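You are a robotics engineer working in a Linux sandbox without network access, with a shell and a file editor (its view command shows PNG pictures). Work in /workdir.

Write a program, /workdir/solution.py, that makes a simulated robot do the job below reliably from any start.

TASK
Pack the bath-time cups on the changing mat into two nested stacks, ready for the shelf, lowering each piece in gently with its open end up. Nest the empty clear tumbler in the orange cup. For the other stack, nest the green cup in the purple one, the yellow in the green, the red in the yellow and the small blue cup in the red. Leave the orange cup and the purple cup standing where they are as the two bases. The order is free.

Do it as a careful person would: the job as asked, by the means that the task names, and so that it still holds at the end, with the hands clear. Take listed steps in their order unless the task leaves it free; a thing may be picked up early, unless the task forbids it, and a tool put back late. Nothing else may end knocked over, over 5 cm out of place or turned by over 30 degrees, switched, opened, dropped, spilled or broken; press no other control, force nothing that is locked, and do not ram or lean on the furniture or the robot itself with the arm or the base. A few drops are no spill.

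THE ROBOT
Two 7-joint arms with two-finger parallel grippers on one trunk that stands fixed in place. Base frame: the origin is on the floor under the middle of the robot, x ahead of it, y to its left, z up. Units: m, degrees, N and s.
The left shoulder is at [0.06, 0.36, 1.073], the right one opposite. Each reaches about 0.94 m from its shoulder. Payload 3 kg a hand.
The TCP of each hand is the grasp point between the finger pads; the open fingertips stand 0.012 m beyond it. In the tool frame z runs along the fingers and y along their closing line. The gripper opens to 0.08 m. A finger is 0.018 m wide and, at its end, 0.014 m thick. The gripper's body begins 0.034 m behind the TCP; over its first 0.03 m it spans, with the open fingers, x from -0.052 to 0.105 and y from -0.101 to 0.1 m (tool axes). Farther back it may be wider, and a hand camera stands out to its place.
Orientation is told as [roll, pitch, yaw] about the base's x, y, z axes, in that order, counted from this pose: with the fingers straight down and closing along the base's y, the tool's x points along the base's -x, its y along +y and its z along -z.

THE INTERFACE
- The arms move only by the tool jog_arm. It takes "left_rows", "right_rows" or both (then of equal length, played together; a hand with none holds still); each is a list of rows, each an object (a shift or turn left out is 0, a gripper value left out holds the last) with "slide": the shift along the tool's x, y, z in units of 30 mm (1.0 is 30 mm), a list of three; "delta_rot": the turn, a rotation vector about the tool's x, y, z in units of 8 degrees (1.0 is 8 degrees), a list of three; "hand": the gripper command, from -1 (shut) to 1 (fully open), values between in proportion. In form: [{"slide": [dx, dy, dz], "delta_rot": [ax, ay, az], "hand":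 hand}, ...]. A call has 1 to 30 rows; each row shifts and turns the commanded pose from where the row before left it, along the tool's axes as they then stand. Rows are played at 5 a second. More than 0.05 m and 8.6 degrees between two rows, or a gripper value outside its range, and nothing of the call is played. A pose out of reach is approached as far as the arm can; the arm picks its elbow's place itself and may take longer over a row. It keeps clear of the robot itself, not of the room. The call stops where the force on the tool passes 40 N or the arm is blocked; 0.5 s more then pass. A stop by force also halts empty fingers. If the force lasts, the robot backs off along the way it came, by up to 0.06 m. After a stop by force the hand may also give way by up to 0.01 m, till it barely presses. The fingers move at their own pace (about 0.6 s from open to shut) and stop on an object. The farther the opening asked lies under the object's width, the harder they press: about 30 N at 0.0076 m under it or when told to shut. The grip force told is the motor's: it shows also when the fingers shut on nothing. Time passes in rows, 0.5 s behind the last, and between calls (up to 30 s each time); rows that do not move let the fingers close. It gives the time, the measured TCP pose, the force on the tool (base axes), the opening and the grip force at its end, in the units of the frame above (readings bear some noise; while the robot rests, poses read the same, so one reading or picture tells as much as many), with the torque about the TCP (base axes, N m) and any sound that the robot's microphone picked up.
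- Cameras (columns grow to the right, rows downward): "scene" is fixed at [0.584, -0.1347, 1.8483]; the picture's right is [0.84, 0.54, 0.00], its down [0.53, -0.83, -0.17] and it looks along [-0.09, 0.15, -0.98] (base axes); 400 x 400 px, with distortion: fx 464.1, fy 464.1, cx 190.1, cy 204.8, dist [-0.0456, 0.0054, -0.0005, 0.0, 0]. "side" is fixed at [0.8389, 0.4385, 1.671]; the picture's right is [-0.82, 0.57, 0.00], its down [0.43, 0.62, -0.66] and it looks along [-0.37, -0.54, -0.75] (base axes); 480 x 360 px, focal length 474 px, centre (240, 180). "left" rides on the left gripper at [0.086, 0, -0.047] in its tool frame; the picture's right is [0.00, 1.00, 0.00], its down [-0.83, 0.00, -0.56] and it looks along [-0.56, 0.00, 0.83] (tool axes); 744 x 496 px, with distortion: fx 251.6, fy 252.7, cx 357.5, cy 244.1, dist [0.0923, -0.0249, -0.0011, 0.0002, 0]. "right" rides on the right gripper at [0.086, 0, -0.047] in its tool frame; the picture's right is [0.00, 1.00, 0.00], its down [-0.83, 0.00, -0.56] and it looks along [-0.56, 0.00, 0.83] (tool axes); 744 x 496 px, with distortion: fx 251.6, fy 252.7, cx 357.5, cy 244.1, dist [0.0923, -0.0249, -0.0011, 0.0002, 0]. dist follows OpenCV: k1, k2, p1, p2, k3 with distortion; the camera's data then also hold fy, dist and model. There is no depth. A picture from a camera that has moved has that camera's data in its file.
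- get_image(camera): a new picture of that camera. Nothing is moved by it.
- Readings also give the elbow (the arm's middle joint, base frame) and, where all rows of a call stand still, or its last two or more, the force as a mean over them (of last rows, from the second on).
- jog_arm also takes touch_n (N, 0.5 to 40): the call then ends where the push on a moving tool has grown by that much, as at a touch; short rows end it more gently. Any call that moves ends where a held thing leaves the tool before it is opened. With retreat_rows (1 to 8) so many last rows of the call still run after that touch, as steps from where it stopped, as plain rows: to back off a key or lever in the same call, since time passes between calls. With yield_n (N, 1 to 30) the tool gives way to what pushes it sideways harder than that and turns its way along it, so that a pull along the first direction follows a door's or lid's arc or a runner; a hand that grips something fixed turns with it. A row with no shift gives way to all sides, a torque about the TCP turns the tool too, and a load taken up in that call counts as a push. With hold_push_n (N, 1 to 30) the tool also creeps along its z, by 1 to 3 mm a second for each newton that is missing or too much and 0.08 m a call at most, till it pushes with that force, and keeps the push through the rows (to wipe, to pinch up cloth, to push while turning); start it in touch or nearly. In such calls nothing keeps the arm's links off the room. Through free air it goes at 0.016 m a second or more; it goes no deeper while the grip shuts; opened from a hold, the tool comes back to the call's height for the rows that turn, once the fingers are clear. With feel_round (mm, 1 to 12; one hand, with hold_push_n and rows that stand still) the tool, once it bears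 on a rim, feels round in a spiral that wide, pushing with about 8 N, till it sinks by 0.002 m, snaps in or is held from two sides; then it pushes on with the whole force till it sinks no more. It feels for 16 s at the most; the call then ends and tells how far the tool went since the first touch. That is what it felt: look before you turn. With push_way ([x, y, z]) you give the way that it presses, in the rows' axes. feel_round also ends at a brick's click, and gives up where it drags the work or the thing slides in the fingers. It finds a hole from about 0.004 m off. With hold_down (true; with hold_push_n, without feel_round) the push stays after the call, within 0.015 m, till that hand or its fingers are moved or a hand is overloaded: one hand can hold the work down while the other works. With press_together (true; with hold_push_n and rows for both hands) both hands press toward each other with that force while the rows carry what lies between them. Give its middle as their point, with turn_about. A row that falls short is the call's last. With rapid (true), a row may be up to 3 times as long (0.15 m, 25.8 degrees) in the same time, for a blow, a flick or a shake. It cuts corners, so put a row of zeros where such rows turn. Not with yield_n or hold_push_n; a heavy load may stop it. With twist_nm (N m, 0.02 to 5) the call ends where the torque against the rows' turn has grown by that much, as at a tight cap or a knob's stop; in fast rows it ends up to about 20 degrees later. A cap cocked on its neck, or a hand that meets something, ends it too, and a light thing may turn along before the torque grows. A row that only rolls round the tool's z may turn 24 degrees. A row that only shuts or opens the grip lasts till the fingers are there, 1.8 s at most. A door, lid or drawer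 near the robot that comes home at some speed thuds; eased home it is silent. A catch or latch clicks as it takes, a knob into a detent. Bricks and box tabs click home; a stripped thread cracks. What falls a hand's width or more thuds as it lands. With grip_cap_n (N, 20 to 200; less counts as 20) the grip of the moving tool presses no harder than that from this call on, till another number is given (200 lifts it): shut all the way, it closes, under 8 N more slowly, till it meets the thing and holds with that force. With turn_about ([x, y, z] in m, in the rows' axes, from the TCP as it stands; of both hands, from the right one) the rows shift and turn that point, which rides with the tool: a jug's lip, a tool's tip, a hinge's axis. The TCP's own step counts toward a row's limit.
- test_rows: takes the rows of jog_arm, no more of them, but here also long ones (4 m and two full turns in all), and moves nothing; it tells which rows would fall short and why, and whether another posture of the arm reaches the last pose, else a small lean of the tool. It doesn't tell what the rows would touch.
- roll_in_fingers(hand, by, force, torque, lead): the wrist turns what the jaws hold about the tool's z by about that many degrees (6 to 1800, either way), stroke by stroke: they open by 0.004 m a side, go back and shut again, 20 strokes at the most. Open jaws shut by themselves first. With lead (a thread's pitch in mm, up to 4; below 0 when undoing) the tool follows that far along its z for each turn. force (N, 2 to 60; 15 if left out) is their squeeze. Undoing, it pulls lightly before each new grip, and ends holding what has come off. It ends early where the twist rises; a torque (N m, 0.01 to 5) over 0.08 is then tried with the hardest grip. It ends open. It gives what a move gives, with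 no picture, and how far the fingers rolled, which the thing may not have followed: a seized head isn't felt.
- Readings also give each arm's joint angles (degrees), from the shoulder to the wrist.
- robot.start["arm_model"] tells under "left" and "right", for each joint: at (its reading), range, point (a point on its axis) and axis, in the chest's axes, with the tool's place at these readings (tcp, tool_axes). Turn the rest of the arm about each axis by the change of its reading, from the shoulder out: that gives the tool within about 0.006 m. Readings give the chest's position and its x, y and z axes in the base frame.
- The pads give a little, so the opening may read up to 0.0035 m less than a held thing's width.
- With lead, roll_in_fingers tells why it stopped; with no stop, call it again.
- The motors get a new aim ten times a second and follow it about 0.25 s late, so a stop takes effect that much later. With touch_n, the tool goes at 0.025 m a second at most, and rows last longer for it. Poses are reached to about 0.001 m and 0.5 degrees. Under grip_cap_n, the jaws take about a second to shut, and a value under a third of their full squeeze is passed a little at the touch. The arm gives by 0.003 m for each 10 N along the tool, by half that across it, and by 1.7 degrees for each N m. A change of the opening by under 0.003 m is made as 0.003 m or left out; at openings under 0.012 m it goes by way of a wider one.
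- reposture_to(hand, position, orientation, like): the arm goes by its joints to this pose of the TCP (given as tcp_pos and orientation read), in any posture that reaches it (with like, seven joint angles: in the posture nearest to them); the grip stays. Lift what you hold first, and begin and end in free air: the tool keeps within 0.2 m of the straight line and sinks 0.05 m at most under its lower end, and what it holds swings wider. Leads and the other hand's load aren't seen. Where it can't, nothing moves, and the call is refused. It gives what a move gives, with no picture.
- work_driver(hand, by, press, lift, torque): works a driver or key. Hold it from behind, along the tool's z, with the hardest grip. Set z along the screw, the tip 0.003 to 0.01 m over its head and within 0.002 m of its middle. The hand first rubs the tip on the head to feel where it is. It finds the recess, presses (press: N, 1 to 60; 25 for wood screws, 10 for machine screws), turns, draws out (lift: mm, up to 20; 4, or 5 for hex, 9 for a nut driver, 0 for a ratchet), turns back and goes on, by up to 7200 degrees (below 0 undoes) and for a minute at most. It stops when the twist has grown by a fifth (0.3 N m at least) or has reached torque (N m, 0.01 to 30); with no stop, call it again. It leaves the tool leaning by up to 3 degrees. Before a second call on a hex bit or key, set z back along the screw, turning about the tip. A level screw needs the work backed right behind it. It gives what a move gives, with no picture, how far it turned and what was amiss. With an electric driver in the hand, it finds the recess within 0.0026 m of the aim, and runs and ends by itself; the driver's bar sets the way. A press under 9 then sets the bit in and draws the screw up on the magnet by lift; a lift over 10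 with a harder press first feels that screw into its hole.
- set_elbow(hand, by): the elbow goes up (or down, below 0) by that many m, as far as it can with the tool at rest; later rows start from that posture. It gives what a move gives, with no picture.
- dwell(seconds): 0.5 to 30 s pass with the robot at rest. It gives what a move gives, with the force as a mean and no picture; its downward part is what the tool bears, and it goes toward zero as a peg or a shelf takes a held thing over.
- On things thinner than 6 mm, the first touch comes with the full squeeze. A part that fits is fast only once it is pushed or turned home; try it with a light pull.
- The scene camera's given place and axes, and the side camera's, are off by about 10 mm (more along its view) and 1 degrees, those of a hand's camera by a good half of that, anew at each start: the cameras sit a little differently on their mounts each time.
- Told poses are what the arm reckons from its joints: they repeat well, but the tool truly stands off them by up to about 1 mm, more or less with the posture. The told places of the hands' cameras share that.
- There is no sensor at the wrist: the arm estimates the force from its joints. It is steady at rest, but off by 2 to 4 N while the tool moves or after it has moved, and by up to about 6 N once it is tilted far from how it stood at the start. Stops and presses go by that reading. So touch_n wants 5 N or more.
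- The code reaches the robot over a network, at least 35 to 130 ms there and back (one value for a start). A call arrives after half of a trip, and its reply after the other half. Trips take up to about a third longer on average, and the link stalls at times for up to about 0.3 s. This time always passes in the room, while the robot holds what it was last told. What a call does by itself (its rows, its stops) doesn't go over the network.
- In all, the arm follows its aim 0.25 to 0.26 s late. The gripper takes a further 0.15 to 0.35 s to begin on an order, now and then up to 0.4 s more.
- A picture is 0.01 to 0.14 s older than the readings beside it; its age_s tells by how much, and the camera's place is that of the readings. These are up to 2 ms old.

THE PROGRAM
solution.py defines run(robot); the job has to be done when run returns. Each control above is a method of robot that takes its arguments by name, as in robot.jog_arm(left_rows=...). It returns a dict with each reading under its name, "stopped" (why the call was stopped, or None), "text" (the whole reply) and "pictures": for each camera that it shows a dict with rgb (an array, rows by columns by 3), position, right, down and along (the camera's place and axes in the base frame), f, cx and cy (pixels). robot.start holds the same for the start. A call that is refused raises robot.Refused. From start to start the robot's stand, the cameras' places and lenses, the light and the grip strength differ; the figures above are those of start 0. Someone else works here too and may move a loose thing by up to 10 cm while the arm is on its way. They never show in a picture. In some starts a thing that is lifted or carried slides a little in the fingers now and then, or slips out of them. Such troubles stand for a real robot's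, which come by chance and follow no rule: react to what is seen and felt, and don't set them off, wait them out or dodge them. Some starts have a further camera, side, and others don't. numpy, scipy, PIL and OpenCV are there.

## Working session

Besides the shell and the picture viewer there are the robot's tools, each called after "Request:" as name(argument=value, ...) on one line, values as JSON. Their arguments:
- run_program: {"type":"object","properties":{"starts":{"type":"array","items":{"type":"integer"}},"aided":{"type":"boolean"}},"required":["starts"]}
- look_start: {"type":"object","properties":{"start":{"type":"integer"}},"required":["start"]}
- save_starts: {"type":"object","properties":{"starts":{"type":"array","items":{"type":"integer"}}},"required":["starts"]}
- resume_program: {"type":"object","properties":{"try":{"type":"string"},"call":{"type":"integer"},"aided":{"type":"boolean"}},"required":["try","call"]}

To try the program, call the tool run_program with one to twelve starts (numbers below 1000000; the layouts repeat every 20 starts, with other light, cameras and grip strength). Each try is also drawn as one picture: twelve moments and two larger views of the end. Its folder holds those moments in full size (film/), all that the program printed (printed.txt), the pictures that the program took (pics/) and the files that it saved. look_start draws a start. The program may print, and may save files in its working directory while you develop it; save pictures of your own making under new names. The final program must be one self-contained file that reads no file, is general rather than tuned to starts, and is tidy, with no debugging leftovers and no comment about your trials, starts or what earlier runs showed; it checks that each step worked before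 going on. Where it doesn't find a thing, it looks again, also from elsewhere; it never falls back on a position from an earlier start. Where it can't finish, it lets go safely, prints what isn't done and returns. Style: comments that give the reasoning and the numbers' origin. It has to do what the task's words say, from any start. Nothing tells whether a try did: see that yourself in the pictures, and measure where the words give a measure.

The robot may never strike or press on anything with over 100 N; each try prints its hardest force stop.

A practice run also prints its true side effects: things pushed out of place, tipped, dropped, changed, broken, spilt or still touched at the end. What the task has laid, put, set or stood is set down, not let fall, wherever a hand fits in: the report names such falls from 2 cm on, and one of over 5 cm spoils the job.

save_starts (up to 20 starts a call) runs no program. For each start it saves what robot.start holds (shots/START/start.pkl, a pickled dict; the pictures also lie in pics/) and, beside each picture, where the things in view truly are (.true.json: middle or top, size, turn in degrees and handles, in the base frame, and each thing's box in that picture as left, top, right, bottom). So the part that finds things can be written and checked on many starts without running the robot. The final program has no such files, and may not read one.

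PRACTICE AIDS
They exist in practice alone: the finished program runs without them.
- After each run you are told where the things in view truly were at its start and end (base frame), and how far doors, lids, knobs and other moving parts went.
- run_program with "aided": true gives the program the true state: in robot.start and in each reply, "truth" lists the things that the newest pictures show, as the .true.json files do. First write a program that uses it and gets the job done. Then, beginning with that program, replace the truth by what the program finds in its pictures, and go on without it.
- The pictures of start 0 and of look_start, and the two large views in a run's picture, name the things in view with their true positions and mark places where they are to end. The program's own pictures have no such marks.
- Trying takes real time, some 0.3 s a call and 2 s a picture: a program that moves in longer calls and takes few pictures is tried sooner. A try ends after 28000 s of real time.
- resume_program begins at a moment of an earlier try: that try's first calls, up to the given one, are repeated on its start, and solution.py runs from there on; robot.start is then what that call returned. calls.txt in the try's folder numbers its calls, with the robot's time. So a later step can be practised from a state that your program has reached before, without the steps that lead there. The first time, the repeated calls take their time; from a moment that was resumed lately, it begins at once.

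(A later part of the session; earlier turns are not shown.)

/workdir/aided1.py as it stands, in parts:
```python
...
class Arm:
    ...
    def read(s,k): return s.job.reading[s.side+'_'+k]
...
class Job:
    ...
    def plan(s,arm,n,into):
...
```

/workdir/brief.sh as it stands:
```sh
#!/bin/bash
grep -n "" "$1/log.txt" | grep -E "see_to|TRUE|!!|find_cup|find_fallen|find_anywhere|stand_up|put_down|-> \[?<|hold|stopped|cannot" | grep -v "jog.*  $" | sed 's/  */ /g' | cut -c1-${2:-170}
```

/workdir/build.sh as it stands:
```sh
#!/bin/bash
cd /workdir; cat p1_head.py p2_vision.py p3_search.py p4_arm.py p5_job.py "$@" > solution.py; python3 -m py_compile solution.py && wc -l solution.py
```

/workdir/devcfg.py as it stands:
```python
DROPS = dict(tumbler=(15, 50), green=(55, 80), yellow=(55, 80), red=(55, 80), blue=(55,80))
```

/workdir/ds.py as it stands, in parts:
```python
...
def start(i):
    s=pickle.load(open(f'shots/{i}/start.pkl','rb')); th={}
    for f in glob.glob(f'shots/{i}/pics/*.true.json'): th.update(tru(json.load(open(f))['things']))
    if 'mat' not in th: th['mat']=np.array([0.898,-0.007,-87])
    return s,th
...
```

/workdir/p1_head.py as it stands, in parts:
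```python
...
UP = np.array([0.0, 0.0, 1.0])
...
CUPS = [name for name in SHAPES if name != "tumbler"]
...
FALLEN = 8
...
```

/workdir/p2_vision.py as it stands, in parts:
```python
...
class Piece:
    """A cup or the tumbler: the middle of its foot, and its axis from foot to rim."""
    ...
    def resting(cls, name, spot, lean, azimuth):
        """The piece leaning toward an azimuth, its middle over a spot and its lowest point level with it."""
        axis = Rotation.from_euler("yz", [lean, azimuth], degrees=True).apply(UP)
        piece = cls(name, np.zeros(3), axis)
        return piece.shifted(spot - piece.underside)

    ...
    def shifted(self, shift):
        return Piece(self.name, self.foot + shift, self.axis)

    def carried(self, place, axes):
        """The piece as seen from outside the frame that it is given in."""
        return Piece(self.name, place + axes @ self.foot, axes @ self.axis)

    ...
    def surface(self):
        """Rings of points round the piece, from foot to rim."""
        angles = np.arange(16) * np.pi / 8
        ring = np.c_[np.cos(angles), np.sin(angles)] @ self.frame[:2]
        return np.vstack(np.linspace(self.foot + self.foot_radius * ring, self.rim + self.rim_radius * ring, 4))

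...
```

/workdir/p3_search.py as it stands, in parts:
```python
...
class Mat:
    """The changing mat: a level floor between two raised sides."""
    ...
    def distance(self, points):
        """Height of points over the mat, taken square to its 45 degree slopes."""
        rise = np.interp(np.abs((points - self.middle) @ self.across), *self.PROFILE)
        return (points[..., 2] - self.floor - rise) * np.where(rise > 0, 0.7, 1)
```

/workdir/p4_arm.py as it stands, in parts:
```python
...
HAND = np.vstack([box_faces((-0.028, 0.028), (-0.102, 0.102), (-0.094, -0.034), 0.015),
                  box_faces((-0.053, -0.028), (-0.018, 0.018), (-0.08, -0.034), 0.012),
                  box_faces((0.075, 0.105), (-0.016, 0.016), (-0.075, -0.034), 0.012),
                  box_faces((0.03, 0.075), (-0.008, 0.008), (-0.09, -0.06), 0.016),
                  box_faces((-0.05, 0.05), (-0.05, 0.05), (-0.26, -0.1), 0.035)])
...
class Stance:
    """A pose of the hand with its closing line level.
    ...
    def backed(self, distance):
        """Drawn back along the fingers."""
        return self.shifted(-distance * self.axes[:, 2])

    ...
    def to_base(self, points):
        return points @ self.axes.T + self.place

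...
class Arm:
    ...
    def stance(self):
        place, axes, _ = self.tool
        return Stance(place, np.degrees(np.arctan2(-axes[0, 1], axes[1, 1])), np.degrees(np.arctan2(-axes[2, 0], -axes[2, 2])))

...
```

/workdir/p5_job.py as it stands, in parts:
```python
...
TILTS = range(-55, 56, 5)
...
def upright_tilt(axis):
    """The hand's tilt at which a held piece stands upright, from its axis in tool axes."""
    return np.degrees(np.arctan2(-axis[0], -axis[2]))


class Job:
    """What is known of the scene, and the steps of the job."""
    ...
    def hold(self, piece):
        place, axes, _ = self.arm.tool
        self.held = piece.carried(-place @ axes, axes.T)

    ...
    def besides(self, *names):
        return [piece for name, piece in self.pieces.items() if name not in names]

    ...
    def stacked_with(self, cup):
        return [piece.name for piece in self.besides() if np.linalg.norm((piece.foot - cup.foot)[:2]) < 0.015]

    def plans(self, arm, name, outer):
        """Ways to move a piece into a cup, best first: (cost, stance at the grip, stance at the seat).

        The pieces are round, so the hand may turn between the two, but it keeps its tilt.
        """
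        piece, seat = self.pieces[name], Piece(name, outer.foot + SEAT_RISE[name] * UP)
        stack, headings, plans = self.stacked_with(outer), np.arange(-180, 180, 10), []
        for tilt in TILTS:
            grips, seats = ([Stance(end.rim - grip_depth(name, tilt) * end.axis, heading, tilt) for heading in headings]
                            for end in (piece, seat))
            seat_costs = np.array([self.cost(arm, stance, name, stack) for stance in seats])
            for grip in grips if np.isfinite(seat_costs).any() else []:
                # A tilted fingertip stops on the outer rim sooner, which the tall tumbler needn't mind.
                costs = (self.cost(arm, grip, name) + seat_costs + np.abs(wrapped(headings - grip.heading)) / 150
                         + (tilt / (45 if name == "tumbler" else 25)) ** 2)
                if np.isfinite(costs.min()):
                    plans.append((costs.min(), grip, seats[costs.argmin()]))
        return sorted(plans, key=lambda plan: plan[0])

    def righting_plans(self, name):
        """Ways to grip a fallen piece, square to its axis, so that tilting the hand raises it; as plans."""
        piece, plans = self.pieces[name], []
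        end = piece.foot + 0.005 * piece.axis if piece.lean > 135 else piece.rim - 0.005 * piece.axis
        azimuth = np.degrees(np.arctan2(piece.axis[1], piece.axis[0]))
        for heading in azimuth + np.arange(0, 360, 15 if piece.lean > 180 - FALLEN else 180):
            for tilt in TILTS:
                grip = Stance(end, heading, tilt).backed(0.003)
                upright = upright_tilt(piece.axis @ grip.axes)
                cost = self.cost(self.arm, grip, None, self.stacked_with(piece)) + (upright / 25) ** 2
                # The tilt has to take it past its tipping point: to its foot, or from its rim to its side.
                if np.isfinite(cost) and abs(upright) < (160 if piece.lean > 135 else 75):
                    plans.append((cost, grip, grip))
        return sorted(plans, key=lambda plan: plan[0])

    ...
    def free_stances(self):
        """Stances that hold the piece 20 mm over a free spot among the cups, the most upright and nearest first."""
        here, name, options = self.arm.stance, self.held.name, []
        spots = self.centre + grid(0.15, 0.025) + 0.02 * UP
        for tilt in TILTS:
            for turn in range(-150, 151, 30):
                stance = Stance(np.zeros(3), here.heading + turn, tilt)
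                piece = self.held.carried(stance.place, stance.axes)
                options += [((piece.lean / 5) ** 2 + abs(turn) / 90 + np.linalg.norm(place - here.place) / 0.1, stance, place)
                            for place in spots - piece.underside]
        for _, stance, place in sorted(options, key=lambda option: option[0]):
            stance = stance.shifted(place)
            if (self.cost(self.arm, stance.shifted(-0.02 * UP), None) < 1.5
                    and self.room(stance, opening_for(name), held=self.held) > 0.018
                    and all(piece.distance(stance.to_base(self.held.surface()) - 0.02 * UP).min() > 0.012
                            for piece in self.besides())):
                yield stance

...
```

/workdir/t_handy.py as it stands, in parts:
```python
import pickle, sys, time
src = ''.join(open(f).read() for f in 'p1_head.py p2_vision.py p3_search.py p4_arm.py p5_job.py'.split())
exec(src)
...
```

```bash
cd /workdir && tail -8 p1_head.py && cat >> p1_head.py <<'EOF'


class Missing(Trouble):
    """A piece was sought all over the mat in vain."""
EOF
cat > lint.py <<'EOF'
import ast, builtins, symtable, sys, re
src = open('solution.py').read()
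top = symtable.symtable(src, 's', 'exec')
defined = {s.get_name() for s in top.get_symbols() if s.is_assigned() or s.is_imported() or s.is_namespace()} | set(dir(builtins))
used = set()
def walk(t):
    for s in t.get_symbols():
        if s.is_referenced() and s.is_global():
            used.add(s.get_name())
            if s.get_name() not in defined: print('UNDEFINED', s.get_name(), 'in', t.get_name())
    for c in t.get_children(): walk(c)
walk(top)
tree = ast.parse(src)
attrs = {n.attr for n in ast.walk(tree) if isinstance(n, ast.Attribute) and isinstance(n.ctx, ast.Load)}
names = {n.id for n in ast.walk(tree) if isinstance(n, ast.Name) and isinstance(n.ctx, ast.Load)}
for c in [n for n in tree.body if isinstance(n, ast.ClassDef)]:
    own = {f.name for f in c.body if isinstance(f, ast.FunctionDef)} | {n.attr for n in ast.walk(c) if isinstance(n, ast.Attribute) and isinstance(n.ctx, ast.Store)} | {t.id for a in c.body if isinstance(a, ast.Assign) for t in a.targets}
    for n in ast.walk(c):
        if isinstance(n, ast.Attribute) and isinstance(n.value, ast.Name) and n.value.id == 'self' and n.attr not in own: print('NO ATTR', c.name, n.attr)
    for o in own:
        if o not in attrs and not o.startswith('__'): print('unused', c.name, o)
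for d in defined - set(dir(builtins)) - names - {'run'}: print('unused', d)
if 'DEV ONLY' not in src:
    for i, l in enumerate(src.split('\n'), 1):
        if len(l) > 120: print('long', i, len(l))
EOF
sed -i 's/wc -l solution.py/python3 lint.py; wc -l solution.py/' build.sh; ./build.sh devcfg.py devdrop.py devlog.py
```

```text
class Trouble(Exception):
    """A step did not end as it should."""


class OutOfReach(Trouble):
    """The working arm has no way to a piece."""
1426 solution.py
```

Request:
run_program(starts=[60,61,71], aided=true)

```text
start 60: the program crashed; ended at 69 s after 48 calls; force stops 0; side effects: tooth glass tipped; picture: runs/015_start60/film.png
truly, at the start (base frame, m): toothbrush glass middle [0.615, -0.148, 0.982], turned -45.0 degrees; stacking cup middle [0.742, 0.092, 0.949], turned -45.0 degrees; stacking cup middle [0.573, 0.064, 0.949], turned -45.0 degrees; stacking cup middle [0.658, 0.007, 0.949], turned -45.0 degrees; stacking cup middle [0.714, -0.078, 0.949], turned -45.0 degrees; stacking cup middle [0.509, -0.028, 0.949], turned -45.0 degrees; stacking cup middle [0.573, -0.078, 0.949], turned -45.0 degrees; changing mat middle [0.746, 0.1, 0.949], turned -42.0 degrees; toothpaste dispenser tongue middle [0.757, 0.576, 1.206], slid to -0.0 (shut 0.0, open 0.016); wash corner light switch middle [0.664, -0.613, 1.12], turned to 7.0 degrees (shut -7.0, open 7.0)
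truly, at the end (base frame, m): toothbrush glass middle [0.617, -0.154, 0.957], turned -40.0 degrees; stacking cup middle [0.742, 0.092, 0.949], turned -45.0 degrees; stacking cup middle [0.573, 0.064, 0.949], turned -45.0 degrees; stacking cup middle [0.658, 0.007, 0.949], turned -45.0 degrees; stacking cup middle [0.762, -0.079, 0.949], turned -51.0 degrees; stacking cup middle [0.508, -0.027, 0.949], turned -46.0 degrees; stacking cup middle [0.495, -0.081, 0.949], turned -76.0 degrees; changing mat middle [0.746, 0.1, 0.949], turned -42.0 degrees
truly, parts that move: toothpaste dispenser tongue slides from 0 (shut) to 16 (open) mm: -0 at the start, -0 to -0 on the way, -0 at the end; wash corner light switch turns from -7 (shut) to 7 (open) degrees: 7 at the start, 7 to 7 on the way, 7 at the end; baby powder flip cap turns from 0 (shut) to 150 (open) degrees: -0 at the start, -0 to -0 on the way, -0 at the end; cold water stop valve handle turns from 0 (shut) to 90 (open) degrees: 90 at the start, 90 to 90 on the way, 90 at the end
DROPPED tumbler
the tumbler piece is not in the fingers
Traceback (most recent call last):
  File "solution.py", line 1425, in run
    try: _run(robot)
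         ~~~~^^^^^^^
  File "solution.py", line 1323, in run
    step()
    ~~~~^^
  File "solution.py", line 1313, in run
    self.see_to(name)
    ~~~~~~~~~~~^^^^^^
  File "solution.py", line 1378, in g
    try: r = f(*a, **k)
             ~^^^^^^^^^
  File "solution.py", line 1281, in see_to
    last_seen = self.stand_up(name).foot
                ~~~~~~~~~~~~~^^^^^^
  File "solution.py", line 1378, in g
    try: r = f(*a, **k)
             ~^^^^^^^^^
  File "solution.py", line 1252, in stand_up
    self.reach_for(name)
    ~~~~~~~~~~~~~~^^^^^^
  File "solution.py", line 1106, in reach_for
    grip, seat = self.hover(name)
                 ~~~~~~~~~~^^^^^^
  File "solution.py", line 1378, in g
    try: r = f(*a, **k)
             ~^^^^^^^^^
  File "solution.py", line 1074, in hover
    plans = self.righting_plans(name) if fallen else self.plans(self.arm, name, self.pieces[NESTS_IN[name]])
            ~~~~~~~~~~~~~~~~~~~^^^^^^
  File "solution.py", line 1051, in righting_plans
    cost = self.cost(self.arm, grip, None, self.stacked_with(piece)) + (upright / 25) ** 2
           ~~~~~~~~~^^^^^^^^^^^^^^^^^^^^^^^^^^^^^^^^^^^^^^^^^^^^^^^^
  File "solution.py", line 1014, in cost
    room = min(self.room(stance.backed(back), opening_for(name), name, beside_fingers) for back in (0, 0.03))
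  File "solution.py", line 1014, in <genexpr>
    room = min(self.room(stance.backed(back), opening_for(name), name, beside_fingers) for back in (0, 0.03))
                                              ~~~~~~~~~~~^^^^^^
  File "solution.py", line 795, in opening_for
    return min(0.08, 2 * SHAPES[name][1] + 0.016)
                         ~~~~~~^^^^^^
KeyError: None

start 61: the program crashed; ended at 187 s after 140 calls; force stops 0; side effects: stacking cup tipped; picture: runs/015_start61/film.png
truly, at the start (base frame, m): toothbrush glass middle [0.28, -0.49, 0.982], turned -90.0 degrees; stacking cup middle [0.54, -0.41, 0.949], turned -90.0 degrees; stacking cup middle [0.4, -0.31, 0.949], turned -90.0 degrees; stacking cup middle [0.42, -0.41, 0.949], turned -90.0 degrees; stacking cup middle [0.4, -0.51, 0.949], turned -90.0 degrees; stacking cup middle [0.29, -0.33, 0.949], turned -90.0 degrees; stacking cup middle [0.3, -0.41, 0.949], turned -90.0 degrees; water heater stop valve handle middle [0.603, -0.776, 1.231], turned to 90.0 degrees (shut 0.0, open 90.0); changing mat middle [0.548, -0.407, 0.949], turned -87.0 degrees; lid middle [0.54, -0.782, 0.983], turned -90.0 degrees; baby powder flip cap middle [0.669, -0.7, 1.014], turned to -0.0 degrees (shut 0.0, open 150.0); cold water stop valve handle middle [0.651, -0.776, 1.023], turned to 90.0 degrees (shut 0.0, open 90.0); barrier cream tub middle [0.54, -0.782, 0.94], turned -90.0 degrees; baby powder bottle middle [0.67, -0.7, 0.954], turned -90.0 degrees; toothpaste dispenser tongue middle [0.892, -0.078, 1.206], slid to -0.0 (shut 0.0, open 0.016); basin tap lever middle [0.754, 0.258, 1.071], turned to -0.0 degrees (shut 0.0, open 22.0)
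truly, at the end (base frame, m): toothbrush glass middle [0.542, -0.411, 0.986], turned 7.0 degrees; stacking cup middle [0.54, -0.41, 0.949], turned -90.0 degrees; stacking cup middle [0.238, -0.287, 0.96], turned 13.0 degrees; stacking cup middle [0.428, -0.425, 0.949], turned -86.0 degrees; stacking cup middle [0.4, -0.51, 0.949], turned -90.0 degrees; stacking cup middle [0.289, -0.332, 0.949], turned -89.0 degrees; stacking cup middle [0.3, -0.41, 0.949], turned -90.0 degrees; changing mat middle [0.548, -0.407, 0.949], turned -87.0 degrees; lid middle [0.54, -0.782, 0.983], turned -90.0 degrees; baby powder flip cap middle [0.669, -0.7, 1.014], turned to -0.0 degrees (shut 0.0, open 150.0); barrier cream tub middle [0.54, -0.782, 0.94], turned -90.0 degrees
truly, parts that move: water heater stop valve handle turns from 0 (shut) to 90 (open) degrees: 90 at the start, 90 to 90 on the way, 90 at the end; baby powder flip cap turns from 0 (shut) to 150 (open) degrees: -0 at the start, -0 to -0 on the way, -0 at the end; cold water stop valve handle turns from 0 (shut) to 90 (open) degrees: 90 at the start, 90 to 90 on the way, 90 at the end; toothpaste dispenser tongue slides from 0 (shut) to 16 (open) mm: -0 at the start, -0 to -0 on the way, -0 at the end; basin tap lever turns from 0 (shut) to 22 (open) degrees: -0 at the start, -0 to -0 on the way, -0 at the end; basin tap heat collar turns from -45 (shut) to 45 (open) degrees: 0 at the start, 0 to 0 on the way, 0 at the end; detergent drawer slides from 0 (shut) to 230 (open) mm: 0 at the start, 0 to 0 on the way, 0 at the end
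DROPPED tumbler
the tumbler piece is not in the fingers
DROPPED green
the green piece is not in the fingers
the right hand finds no way to the green piece
Traceback (most recent call last):
  File "solution.py", line 1425, in run
    try: _run(robot)
         ~~~~^^^^^^^
  File "solution.py", line 1323, in run
    step()
    ~~~~^^
  File "solution.py", line 1313, in run
    self.see_to(name)
    ~~~~~~~~~~~^^^^^^
  File "solution.py", line 1378, in g
    try: r = f(*a, **k)
             ~^^^^^^^^^
  File "solution.py", line 1281, in see_to
    last_seen = self.stand_up(name).foot
                ~~~~~~~~~~~~~^^^^^^
  File "solution.py", line 1378, in g
    try: r = f(*a, **k)
             ~^^^^^^^^^
  File "solution.py", line 1252, in stand_up
    self.reach_for(name)
    ~~~~~~~~~~~~~~^^^^^^
  File "solution.py", line 1106, in reach_for
    grip, seat = self.hover(name)
                 ~~~~~~~~~~^^^^^^
  File "solution.py", line 1378, in g
    try: r = f(*a, **k)
             ~^^^^^^^^^
  File "solution.py", line 1074, in hover
    plans = self.righting_plans(name) if fallen else self.plans(self.arm, name, self.pieces[NESTS_IN[name]])
            ~~~~~~~~~~~~~~~~~~~^^^^^^
  File "solution.py", line 1051, in righting_plans
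    cost = self.cost(self.arm, grip, None, self.stacked_with(piece)) + (upright / 25) ** 2
           ~~~~~~~~~^^^^^^^^^^^^^^^^^^^^^^^^^^^^^^^^^^^^^^^^^^^^^^^^
  File "solution.py", line 1014, in cost
    room = min(self.room(stance.backed(back), opening_for(name), name, beside_fingers) for back in (0, 0.03))
  File "solution.py", line 1014, in <genexpr>
    room = min(self.room(stance.backed(back), opening_for(name), name, beside_fingers) for back in (0, 0.03))
                                              ~~~~~~~~~~~^^^^^^
  File "solution.py", line 795, in opening_for
    return min(0.08, 2 * SHAPES[name][1] + 0.016)
                         ~~~~~~^^^^^^
KeyError: None

start 71: the program crashed; ended at 63 s after 48 calls; force stops 0; side effects: tooth glass tipped; tooth glass was dropped, not set down; picture: runs/015_start71/film.png
truly, at the start (base frame, m): toothbrush glass middle [0.63, -0.09, 0.982], turned -90.0 degrees; stacking cup middle [0.89, -0.01, 0.949], turned -90.0 degrees; stacking cup middle [0.75, 0.09, 0.949], turned -90.0 degrees; stacking cup middle [0.77, -0.01, 0.949], turned -90.0 degrees; stacking cup middle [0.75, -0.11, 0.949], turned -90.0 degrees; stacking cup middle [0.64, 0.07, 0.949], turned -90.0 degrees; stacking cup middle [0.65, -0.01, 0.949], turned -90.0 degrees
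truly, at the end (base frame, m): toothbrush glass middle [0.689, -0.118, 0.957], turned 40.0 degrees; stacking cup middle [0.89, -0.01, 0.949], turned -90.0 degrees; stacking cup middle [0.75, 0.09, 0.949], turned -90.0 degrees; stacking cup middle [0.77, -0.01, 0.949], turned -90.0 degrees; stacking cup middle [0.765, -0.113, 0.949], turned -82.0 degrees; stacking cup middle [0.64, 0.07, 0.949], turned -90.0 degrees; stacking cup middle [0.647, -0.003, 0.949], turned -86.0 degrees; wash corner light switch middle [0.336, -0.453, 1.12], turned to 7.0 degrees (shut -7.0, open 7.0); laundry light switch middle [0.336, -0.489, 1.12], turned to 7.0 degrees (shut -7.0, open 7.0); changing mat middle [0.898, -0.007, 0.949], turned -87.0 degrees
truly, parts that move: detergent drawer slides from 0 (shut) to 230 (open) mm: 0 at the start, 0 to 0 on the way, 0 at the end; washing machine start button slides from 0 (shut) to 2 (open) mm: -0 at the start, -0 to -0 on the way, -0 at the end; baby powder flip cap turns from 0 (shut) to 150 (open) degrees: -0 at the start, -0 to -0 on the way, -0 at the end; water heater stop valve handle turns from 0 (shut) to 90 (open) degrees: 90 at the start, 90 to 90 on the way, 90 at the end; cold water stop valve handle turns from 0 (shut) to 90 (open) degrees: 90 at the start, 90 to 90 on the way, 90 at the end; wash corner light switch turns from -7 (shut) to 7 (open) degrees: 7 at the start, 7 to 7 on the way, 7 at the end; laundry light switch turns from -7 (shut) to 7 (open) degrees: 7 at the start, 7 to 7 on the way, 7 at the end
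DROPPED tumbler
the tumbler piece is not in the fingers
Traceback (most recent call last):
  File "solution.py", line 1425, in run
    try: _run(robot)
         ~~~~^^^^^^^
  File "solution.py", line 1323, in run
    step()
    ~~~~^^
  File "solution.py", line 1313, in run
    self.see_to(name)
    ~~~~~~~~~~~^^^^^^
  File "solution.py", line 1378, in g
    try: r = f(*a, **k)
             ~^^^^^^^^^
  File "solution.py", line 1281, in see_to
    last_seen = self.stand_up(name).foot
                ~~~~~~~~~~~~~^^^^^^
  File "solution.py", line 1378, in g
    try: r = f(*a, **k)
             ~^^^^^^^^^
  File "solution.py", line 1252, in stand_up
    self.reach_for(name)
    ~~~~~~~~~~~~~~^^^^^^
  File "solution.py", line 1106, in reach_for
    grip, seat = self.hover(name)
                 ~~~~~~~~~~^^^^^^
  File "solution.py", line 1378, in g
    try: r = f(*a, **k)
             ~^^^^^^^^^
  File "solution.py", line 1074, in hover
    plans = self.righting_plans(name) if fallen else self.plans(self.arm, name, self.pieces[NESTS_IN[name]])
            ~~~~~~~~~~~~~~~~~~~^^^^^^
  File "solution.py", line 1051, in righting_plans
    cost = self.cost(self.arm, grip, None, self.stacked_with(piece)) + (upright / 25) ** 2
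           ~~~~~~~~~^^^^^^^^^^^^^^^^^^^^^^^^^^^^^^^^^^^^^^^^^^^^^^^^
  File "solution.py", line 1014, in cost
    room = min(self.room(stance.backed(back), opening_for(name), name, beside_fingers) for back in (0, 0.03))
  File "solution.py", line 1014, in <genexpr>
    room = min(self.room(stance.backed(back), opening_for(name), name, beside_fingers) for back in (0, 0.03))
                                              ~~~~~~~~~~~^^^^^^
  File "solution.py", line 795, in opening_for
    return min(0.08, 2 * SHAPES[name][1] + 0.016)
                         ~~~~~~^^^^^^
KeyError: None
```

```bash
cd /workdir && python3 - <<'EOF'
s=open('p5_job.py').read()
old=s[s.index("        end = piece.foot + 0.005"):s.index("        return sorted(plans, key=lambda plan: plan[0])\n\n    def handiest")]
new='''        inverted = piece.lean > 135
        end = piece.foot + 0.004 * piece.axis if inverted else piece.rim - 0.004 * piece.axis
        azimuth = np.degrees(np.arctan2(piece.axis[1], piece.axis[0]))
        for heading in azimuth + np.arange(0, 360, 15 if piece.lean > 180 - FALLEN else 180):
            for tilt in TILTS:
                grip = Stance(end, heading, tilt).backed(0.003)
                upright = upright_tilt(piece.axis @ grip.axes)
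                cost = self.cost(self.arm, grip, name, self.stacked_with(piece)) + (upright / 25) ** 2
                # Tilting has to take it past its tipping point: onto its foot, or from its rim onto its side.
                tips = abs(upright) < (160 if inverted else 75)
                if tips and np.isfinite(cost) and piece.distance(grip.to_base(HAND)).min() > 0.003:
                    plans.append((cost, grip, grip))
'''
s=s.replace(old,new)
s=s.replace("self.cost(self.arm, stance.shifted(-0.02 * UP), None)","self.cost(self.arm, stance.shifted(-0.02 * UP), name)")
open('p5_job.py','w').write(s)
EOF
cat > t_right.py <<'EOF'
import pickle, sys, time, ds, collections
exec(''.join(open(f).read() for f in 'p1_head.py p2_vision.py p3_search.py p4_arm.py p5_job.py'.split()))
class R:
    class Refused(Exception): pass
    def test_rows(self, **k): return {'text': 'every row is in reach'}
rng=np.random.default_rng(1)
for s in (0,1,11):
    r = R(); r.start, th = ds.start(s)
    job = Job(r); job.mat=Mat(0.929); job.mat.middle=np.r_[th['mat'][:2],0.929]; a=np.radians(th['mat'][2]); job.mat.across=np.array([np.cos(a),np.sin(a),0])
    job.centre=np.mean([th[n] for n in CUPS],axis=0)
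    for name in ('tumbler','green','blue'):
      res=collections.Counter(); t=time.time()
      for trial in range(int(sys.argv[1])):
        job.pieces={n:Piece(n,th[n]) for n in CUPS if n!=name}
        if name!='tumbler': job.pieces['tumbler']=Piece('tumbler',th['orange']+0.005*UP)
        if name=='blue':
            for k,n in enumerate(('green','yellow','red')): job.pieces[n]=Piece(n,th['purple']+0.01*(k+1)*UP)
        while True:
            p=Piece.resting(name,job.centre+np.r_[rng.uniform(-.15,.15,2),0],180 if (name!='tumbler' and trial%5==0) else 86,rng.uniform(0,360))
            if all(o.distance(p.surface()).min()>0.002 for o in job.besides()) and abs((p.middle-job.mat.middle)@job.mat.across)<0.13: break
        out='none'
        for arm in (job.arms[::-1] if s==1 else job.arms):
            job.arm=arm; job.pieces[name]=p; job.held=None
            pl=job.righting_plans(name)
            if not pl: continue
            g=pl[0][1]
            arm.reading=dict(r.start); arm.reading.update({f'{arm.side}_tcp_pos':g.place,f'{arm.side}_orientation':[0,-g.tilt,g.heading],f'{arm.side}_finger_gap':2*p.rim_radius})
            job.hold(job.pieces.pop(name)); arm.reading[f'{arm.side}_tcp_pos']=g.place+0.025*UP
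            way = next(filter(None, map(job.route, islice(job.free_stances(), 15))), None)
            out=('inv ' if p.lean>135 else '')+('1st ' if arm.side==('right' if s==1 else 'left') else '2nd ')+(f'lean {round(job.held.carried(way[-1].place,way[-1].axes).lean,-1):.0f}' if way else 'noway')
            break
        res[out]+=1
      print(s,name,dict(sorted(res.items())),round(time.time()-t))
EOF
python3 t_right.py 25; ./brief.sh runs/015_start60 | sed -n 8,40p;  ./brief.sh runs/015_start71 | tail -12; ./brief.sh runs/015_start61 | tail -32
```

```text
0 tumbler {'1st lean 0': 3, '1st lean 10': 4, '1st lean 20': 3, '2nd lean 0': 2, 'none': 13} 4
0 green {'1st lean 0': 1, '1st lean 10': 2, '1st lean 20': 1, '1st lean 30': 1, '2nd lean 30': 1, 'inv 1st lean 100': 4, 'inv 1st lean 90': 1, 'none': 14} 21
0 blue {'1st lean 10': 3, '1st lean 30': 1, '2nd lean 20': 2, '2nd lean 30': 1, 'inv 1st lean 100': 1, 'inv 1st lean 90': 2, 'inv 2nd lean 100': 2, 'none': 13} 32
1 tumbler {'1st lean 0': 1, '1st lean 10': 4, '1st lean 20': 3, 'none': 17} 3
1 green {'1st lean 10': 1, '1st lean 20': 3, '1st lean 30': 1, '1st lean 40': 1, '2nd lean 0': 1, 'inv 1st lean 110': 2, 'inv 1st lean 120': 2, 'none': 14} 22
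1 blue {'1st lean 20': 2, '1st lean 40': 1, '2nd lean 10': 1, 'inv 1st lean 100': 1, 'inv 1st lean 110': 4, 'none': 16} 19
11 tumbler {'1st lean 0': 4, '1st lean 10': 1, '1st lean 20': 2, '2nd lean 10': 1, '2nd lean 20': 2, 'none': 15} 4
11 green {'1st lean 10': 2, '1st lean 20': 3, '2nd lean 30': 1, 'inv 1st lean 100': 1, 'inv 1st lean 90': 3, 'none': 15} 19
11 blue {'1st lean 10': 2, '1st lean 20': 1, '1st lean 40': 1, 'inv 1st lean 90': 2, 'inv 2nd lean 110': 1, 'none': 18} 16
34: -> [<tumbler [0.7392, 0.0979, 0.9342] lean 0> 0.0524] (0.4s)
36: find_anywhere [ tumbler [view view view view]]
38: -> [<tumbler [0.6145, -0.1497, 0.9292] lean 0> 0.2971] (1.7s)
40: see_to [ tumbler]
44: -> [<S [0.6145, -0.1497, 1.0142] h-40 t5> <S [0.7422, 0.0909, 1.0192] h-40 t5>] (0.6s)
48: -> [<tumbler [0.615, -0.1482, 0.9292] lean 0> 0.2509] (0.1s)
50: -> [<tumbler [0.615, -0.1482, 0.9292] lean 0> 0.2509] (0.1s)
58: -> [<tumbler [0.615, -0.1482, 0.9292] lean 0> 0.2662] (0.1s)
60: -> [<tumbler [0.615, -0.1482, 0.9292] lean 0> 0.2662] (0.1s)
68: -> [<tumbler [0.615, -0.1482, 0.9292] lean 0> 0.3061] (0.1s)
70: -> [<tumbler [0.615, -0.1482, 0.9292] lean 0> 0.3061] (0.1s)
74: hold [ <tumbler [0.615, -0.1482, 0.9292] lean 0>]
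77: TRUE tumbler foot [0.615, -0.149, 0.9535] tilt 1
80: -> <tumbler [0.6146, -0.1486, 0.9542] lean 1> (0.3s)
81: hold [ <tumbler [0.6146, -0.1486, 0.9542] lean 1>]
87: !! Trouble('the tumbler piece is not in the fingers')
94: TRUE tumbler MIDDLE [0.617, -0.154, 0.957] tilt 88
95: TRUE yellow foot [0.762, -0.079, 0.929] tilt 0
96: TRUE blue foot [0.495, -0.081, 0.929] tilt 0
107: -> [<tumbler [0.751, 0.0868, 0.9342] lean 0> 0.0329] (0.4s)
109: find_anywhere [ tumbler [view view view view]]
111: -> [<tumbler [0.8485, -0.1137, 0.9292] lean 0> 0.1116] (1.8s)
112: find_fallen_tumbler 
113: -> [<tumbler [0.649, -0.1144, 0.9549] lean 87 az -129 mid [0.616, -0.155, 0.958]> 0.3087] (23.1s)
115: stand_up [ tumbler]
117: !! KeyError(None)
118: !! KeyError(None)
119: !! KeyError(None)
94: TRUE tumbler MIDDLE [0.689, -0.118, 0.957] tilt 88
95: TRUE yellow foot [0.765, -0.113, 0.929] tilt 0
96: TRUE blue foot [0.647, -0.003, 0.929] tilt 0
107: -> [<tumbler [0.8876, -0.0107, 0.933] lean 0> 0.0467] (0.4s)
109: find_anywhere [ tumbler [view view view view]]
111: -> [<tumbler [0.5604, -0.168, 0.928] lean 0> 0.1306] (1.6s)
112: find_fallen_tumbler 
113: -> [<tumbler [0.6564, -0.0799, 0.9543] lean 87 az -48 mid [0.691, -0.119, 0.957]> 0.4035] (21.9s)
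115: stand_up [ tumbler]
117: !! KeyError(None)
118: !! KeyError(None)
119: !! KeyError(None)
180: -> [<tumbler [0.5407, -0.4106, 0.9334] lean 0> 0.3687] (0.1s)
182: see_to [ green]
186: -> [<S [0.4002, -0.3092, 0.9664] h50 t0> <S [0.4194, -0.4101, 0.9764] h50 t0>] (0.6s)
204: hold [ <green [0.4001, -0.3096, 0.9284] lean 0>]
207: TRUE green foot [0.4, -0.311, 0.954] tilt 0
209: hold [ <green [0.4, -0.31, 0.9529] lean 1>]
215: !! Trouble('the green piece is not in the fingers')
222: TRUE green MIDDLE [0.238, -0.287, 0.96] tilt 82
223: TRUE purple foot [0.428, -0.425, 0.929] tilt 0
224: TRUE red foot [0.289, -0.332, 0.929] tilt 0
235: find_anywhere [ green [view view view view]]
236: find_cup 
240: -> [<tumbler [0.5412, -0.4097, 0.9334] lean 0> 0.3035] (0.4s)
254: find_anywhere [ green [view view view view]]
255: find_cup 
256: -> <green [0.2421, -0.3054, 0.9577] lean 83 az 105 mid [0.237, -0.286, 0.96]> (1.4s)
260: -> [<tumbler [0.5401, -0.4096, 0.9334] lean 0> 0.1685] (0.4s)
262: stand_up [ green]
264: !! OutOfReach('the right hand finds no way to the green piece')
265: !! OutOfReach('the right hand finds no way to the green piece')
301: find_anywhere [ green [view view view view]]
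302: find_cup 
303: -> <green [0.2434, -0.3062, 0.9561] lean 80 az 105 mid [0.238, -0.287, 0.959]> (1.4s)
307: -> [<tumbler [0.5428, -0.4097, 0.9337] lean 0> 0.0675] (0.4s)
309: find_anywhere [ tumbler [view view view view]]
311: -> [<tumbler [0.2029, -0.4939, 0.9287] lean 0> 0.1310] (1.8s)
312: find_fallen_tumbler 
313: -> [<tumbler [0.286, -0.5781, 0.9596] lean 90 az -175 mid [0.234, -0.582, 0.96]> 0.1810] (23.5s)
315: stand_up [ green]
317: !! KeyError(None)
318: !! KeyError(None)
319: !! KeyError(None)
```

```bash
cd /workdir && ls && wc -l p?_*.py && cat build.sh && cat p1_head.py
```

```text
__pycache__
aided1.py
bak
brief.sh
build.sh
cal.pkl
col.py
col2.py
devcfg.py
devdrop.py
devlog.py
ds.py
exp1.py
exp2.py
explib.py
fitdim.py
fitpad.py
kin.py
lib.py
lint.py
matprof.py
mont.py
mounts.pkl
p1_head.py
p2_vision.py
p3_search.py
p4_arm.py
p5_job.py
pics
runs
shots
sol_dev_009.py
solution.py
start0
summ.py
t_cal.py
t_handy.py
t_held.py
t_mat.py
t_right.py
t_start.py
t_track.py
t_track2.py
t_tumb_dim.py
v30.py
view
   55 p1_head.py
  297 p2_vision.py
  258 p3_search.py
  169 p4_arm.py
  550 p5_job.py
 1329 total
#!/bin/bash
cd /workdir; cat p1_head.py p2_vision.py p3_search.py p4_arm.py p5_job.py "$@" > solution.py; python3 -m py_compile solution.py && python3 lint.py; wc -l solution.py
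"""Packs the bath-time cups into two nested stacks.

One arm does the job. Its hand camera is first calibrated on the cups themselves; then each
piece is taken by its rim from outside, measured in the fingers, lowered into its outer cup
and checked. Lengths are in m, angles in degrees and places in the base frame, unless noted.
"""
from functools import cached_property
from itertools import islice

import cv2
import numpy as np
from scipy.optimize import least_squares, minimize
from scipy.spatial.transform import Rotation

UP = np.array([0.0, 0.0, 1.0])
LEVEL = np.array([1.0, 1.0, 0.0])

# Every piece is a cut cone. Radius at the foot, radius at the rim and height, as measured
# from their outlines in the hand cameras' pictures.
SHAPES = {
    "orange": (0.0352, 0.0413, 0.040),
    "purple": (0.0322, 0.0378, 0.040),
    "green": (0.0292, 0.0343, 0.040),
    "yellow": (0.0262, 0.0308, 0.040),
    "red": (0.0232, 0.0273, 0.040),
    "blue": (0.0202, 0.0238, 0.040),
    "tumbler": (0.0258, 0.0315, 0.105),
}
CUPS = [name for name in SHAPES if name != "tumbler"]

# Inner piece: its outer cup. The tall tumbler goes first, out of the way of the small cups.
NESTS_IN = {"tumbler": "orange", "green": "purple", "yellow": "green", "red": "yellow", "blue": "red"}
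# How far an inner foot comes to lie over the outer one: the tumbler stands on the orange
# cup's floor, the cups wedge in each other's walls.
SEAT_RISE = {name: 0.005 if name == "tumbler" else 0.010 for name in NESTS_IN}

# A piece that leans by more than this has fallen over or sits askew; pictures tell a lean to about 3 degrees.
FALLEN = 8

# The force reading wanders by up to 4 N either way in motion, so a touch has to exceed 8 N.
TOUCH_N = 9
# The lightest grip there is; the pieces are thin plastic.
GRIP_N = 20


class Trouble(Exception):
    """A step did not end as it should."""


class OutOfReach(Trouble):
    """The working arm has no way to a piece."""


class Missing(Trouble):
    """A piece was sought all over the mat in vain."""
```

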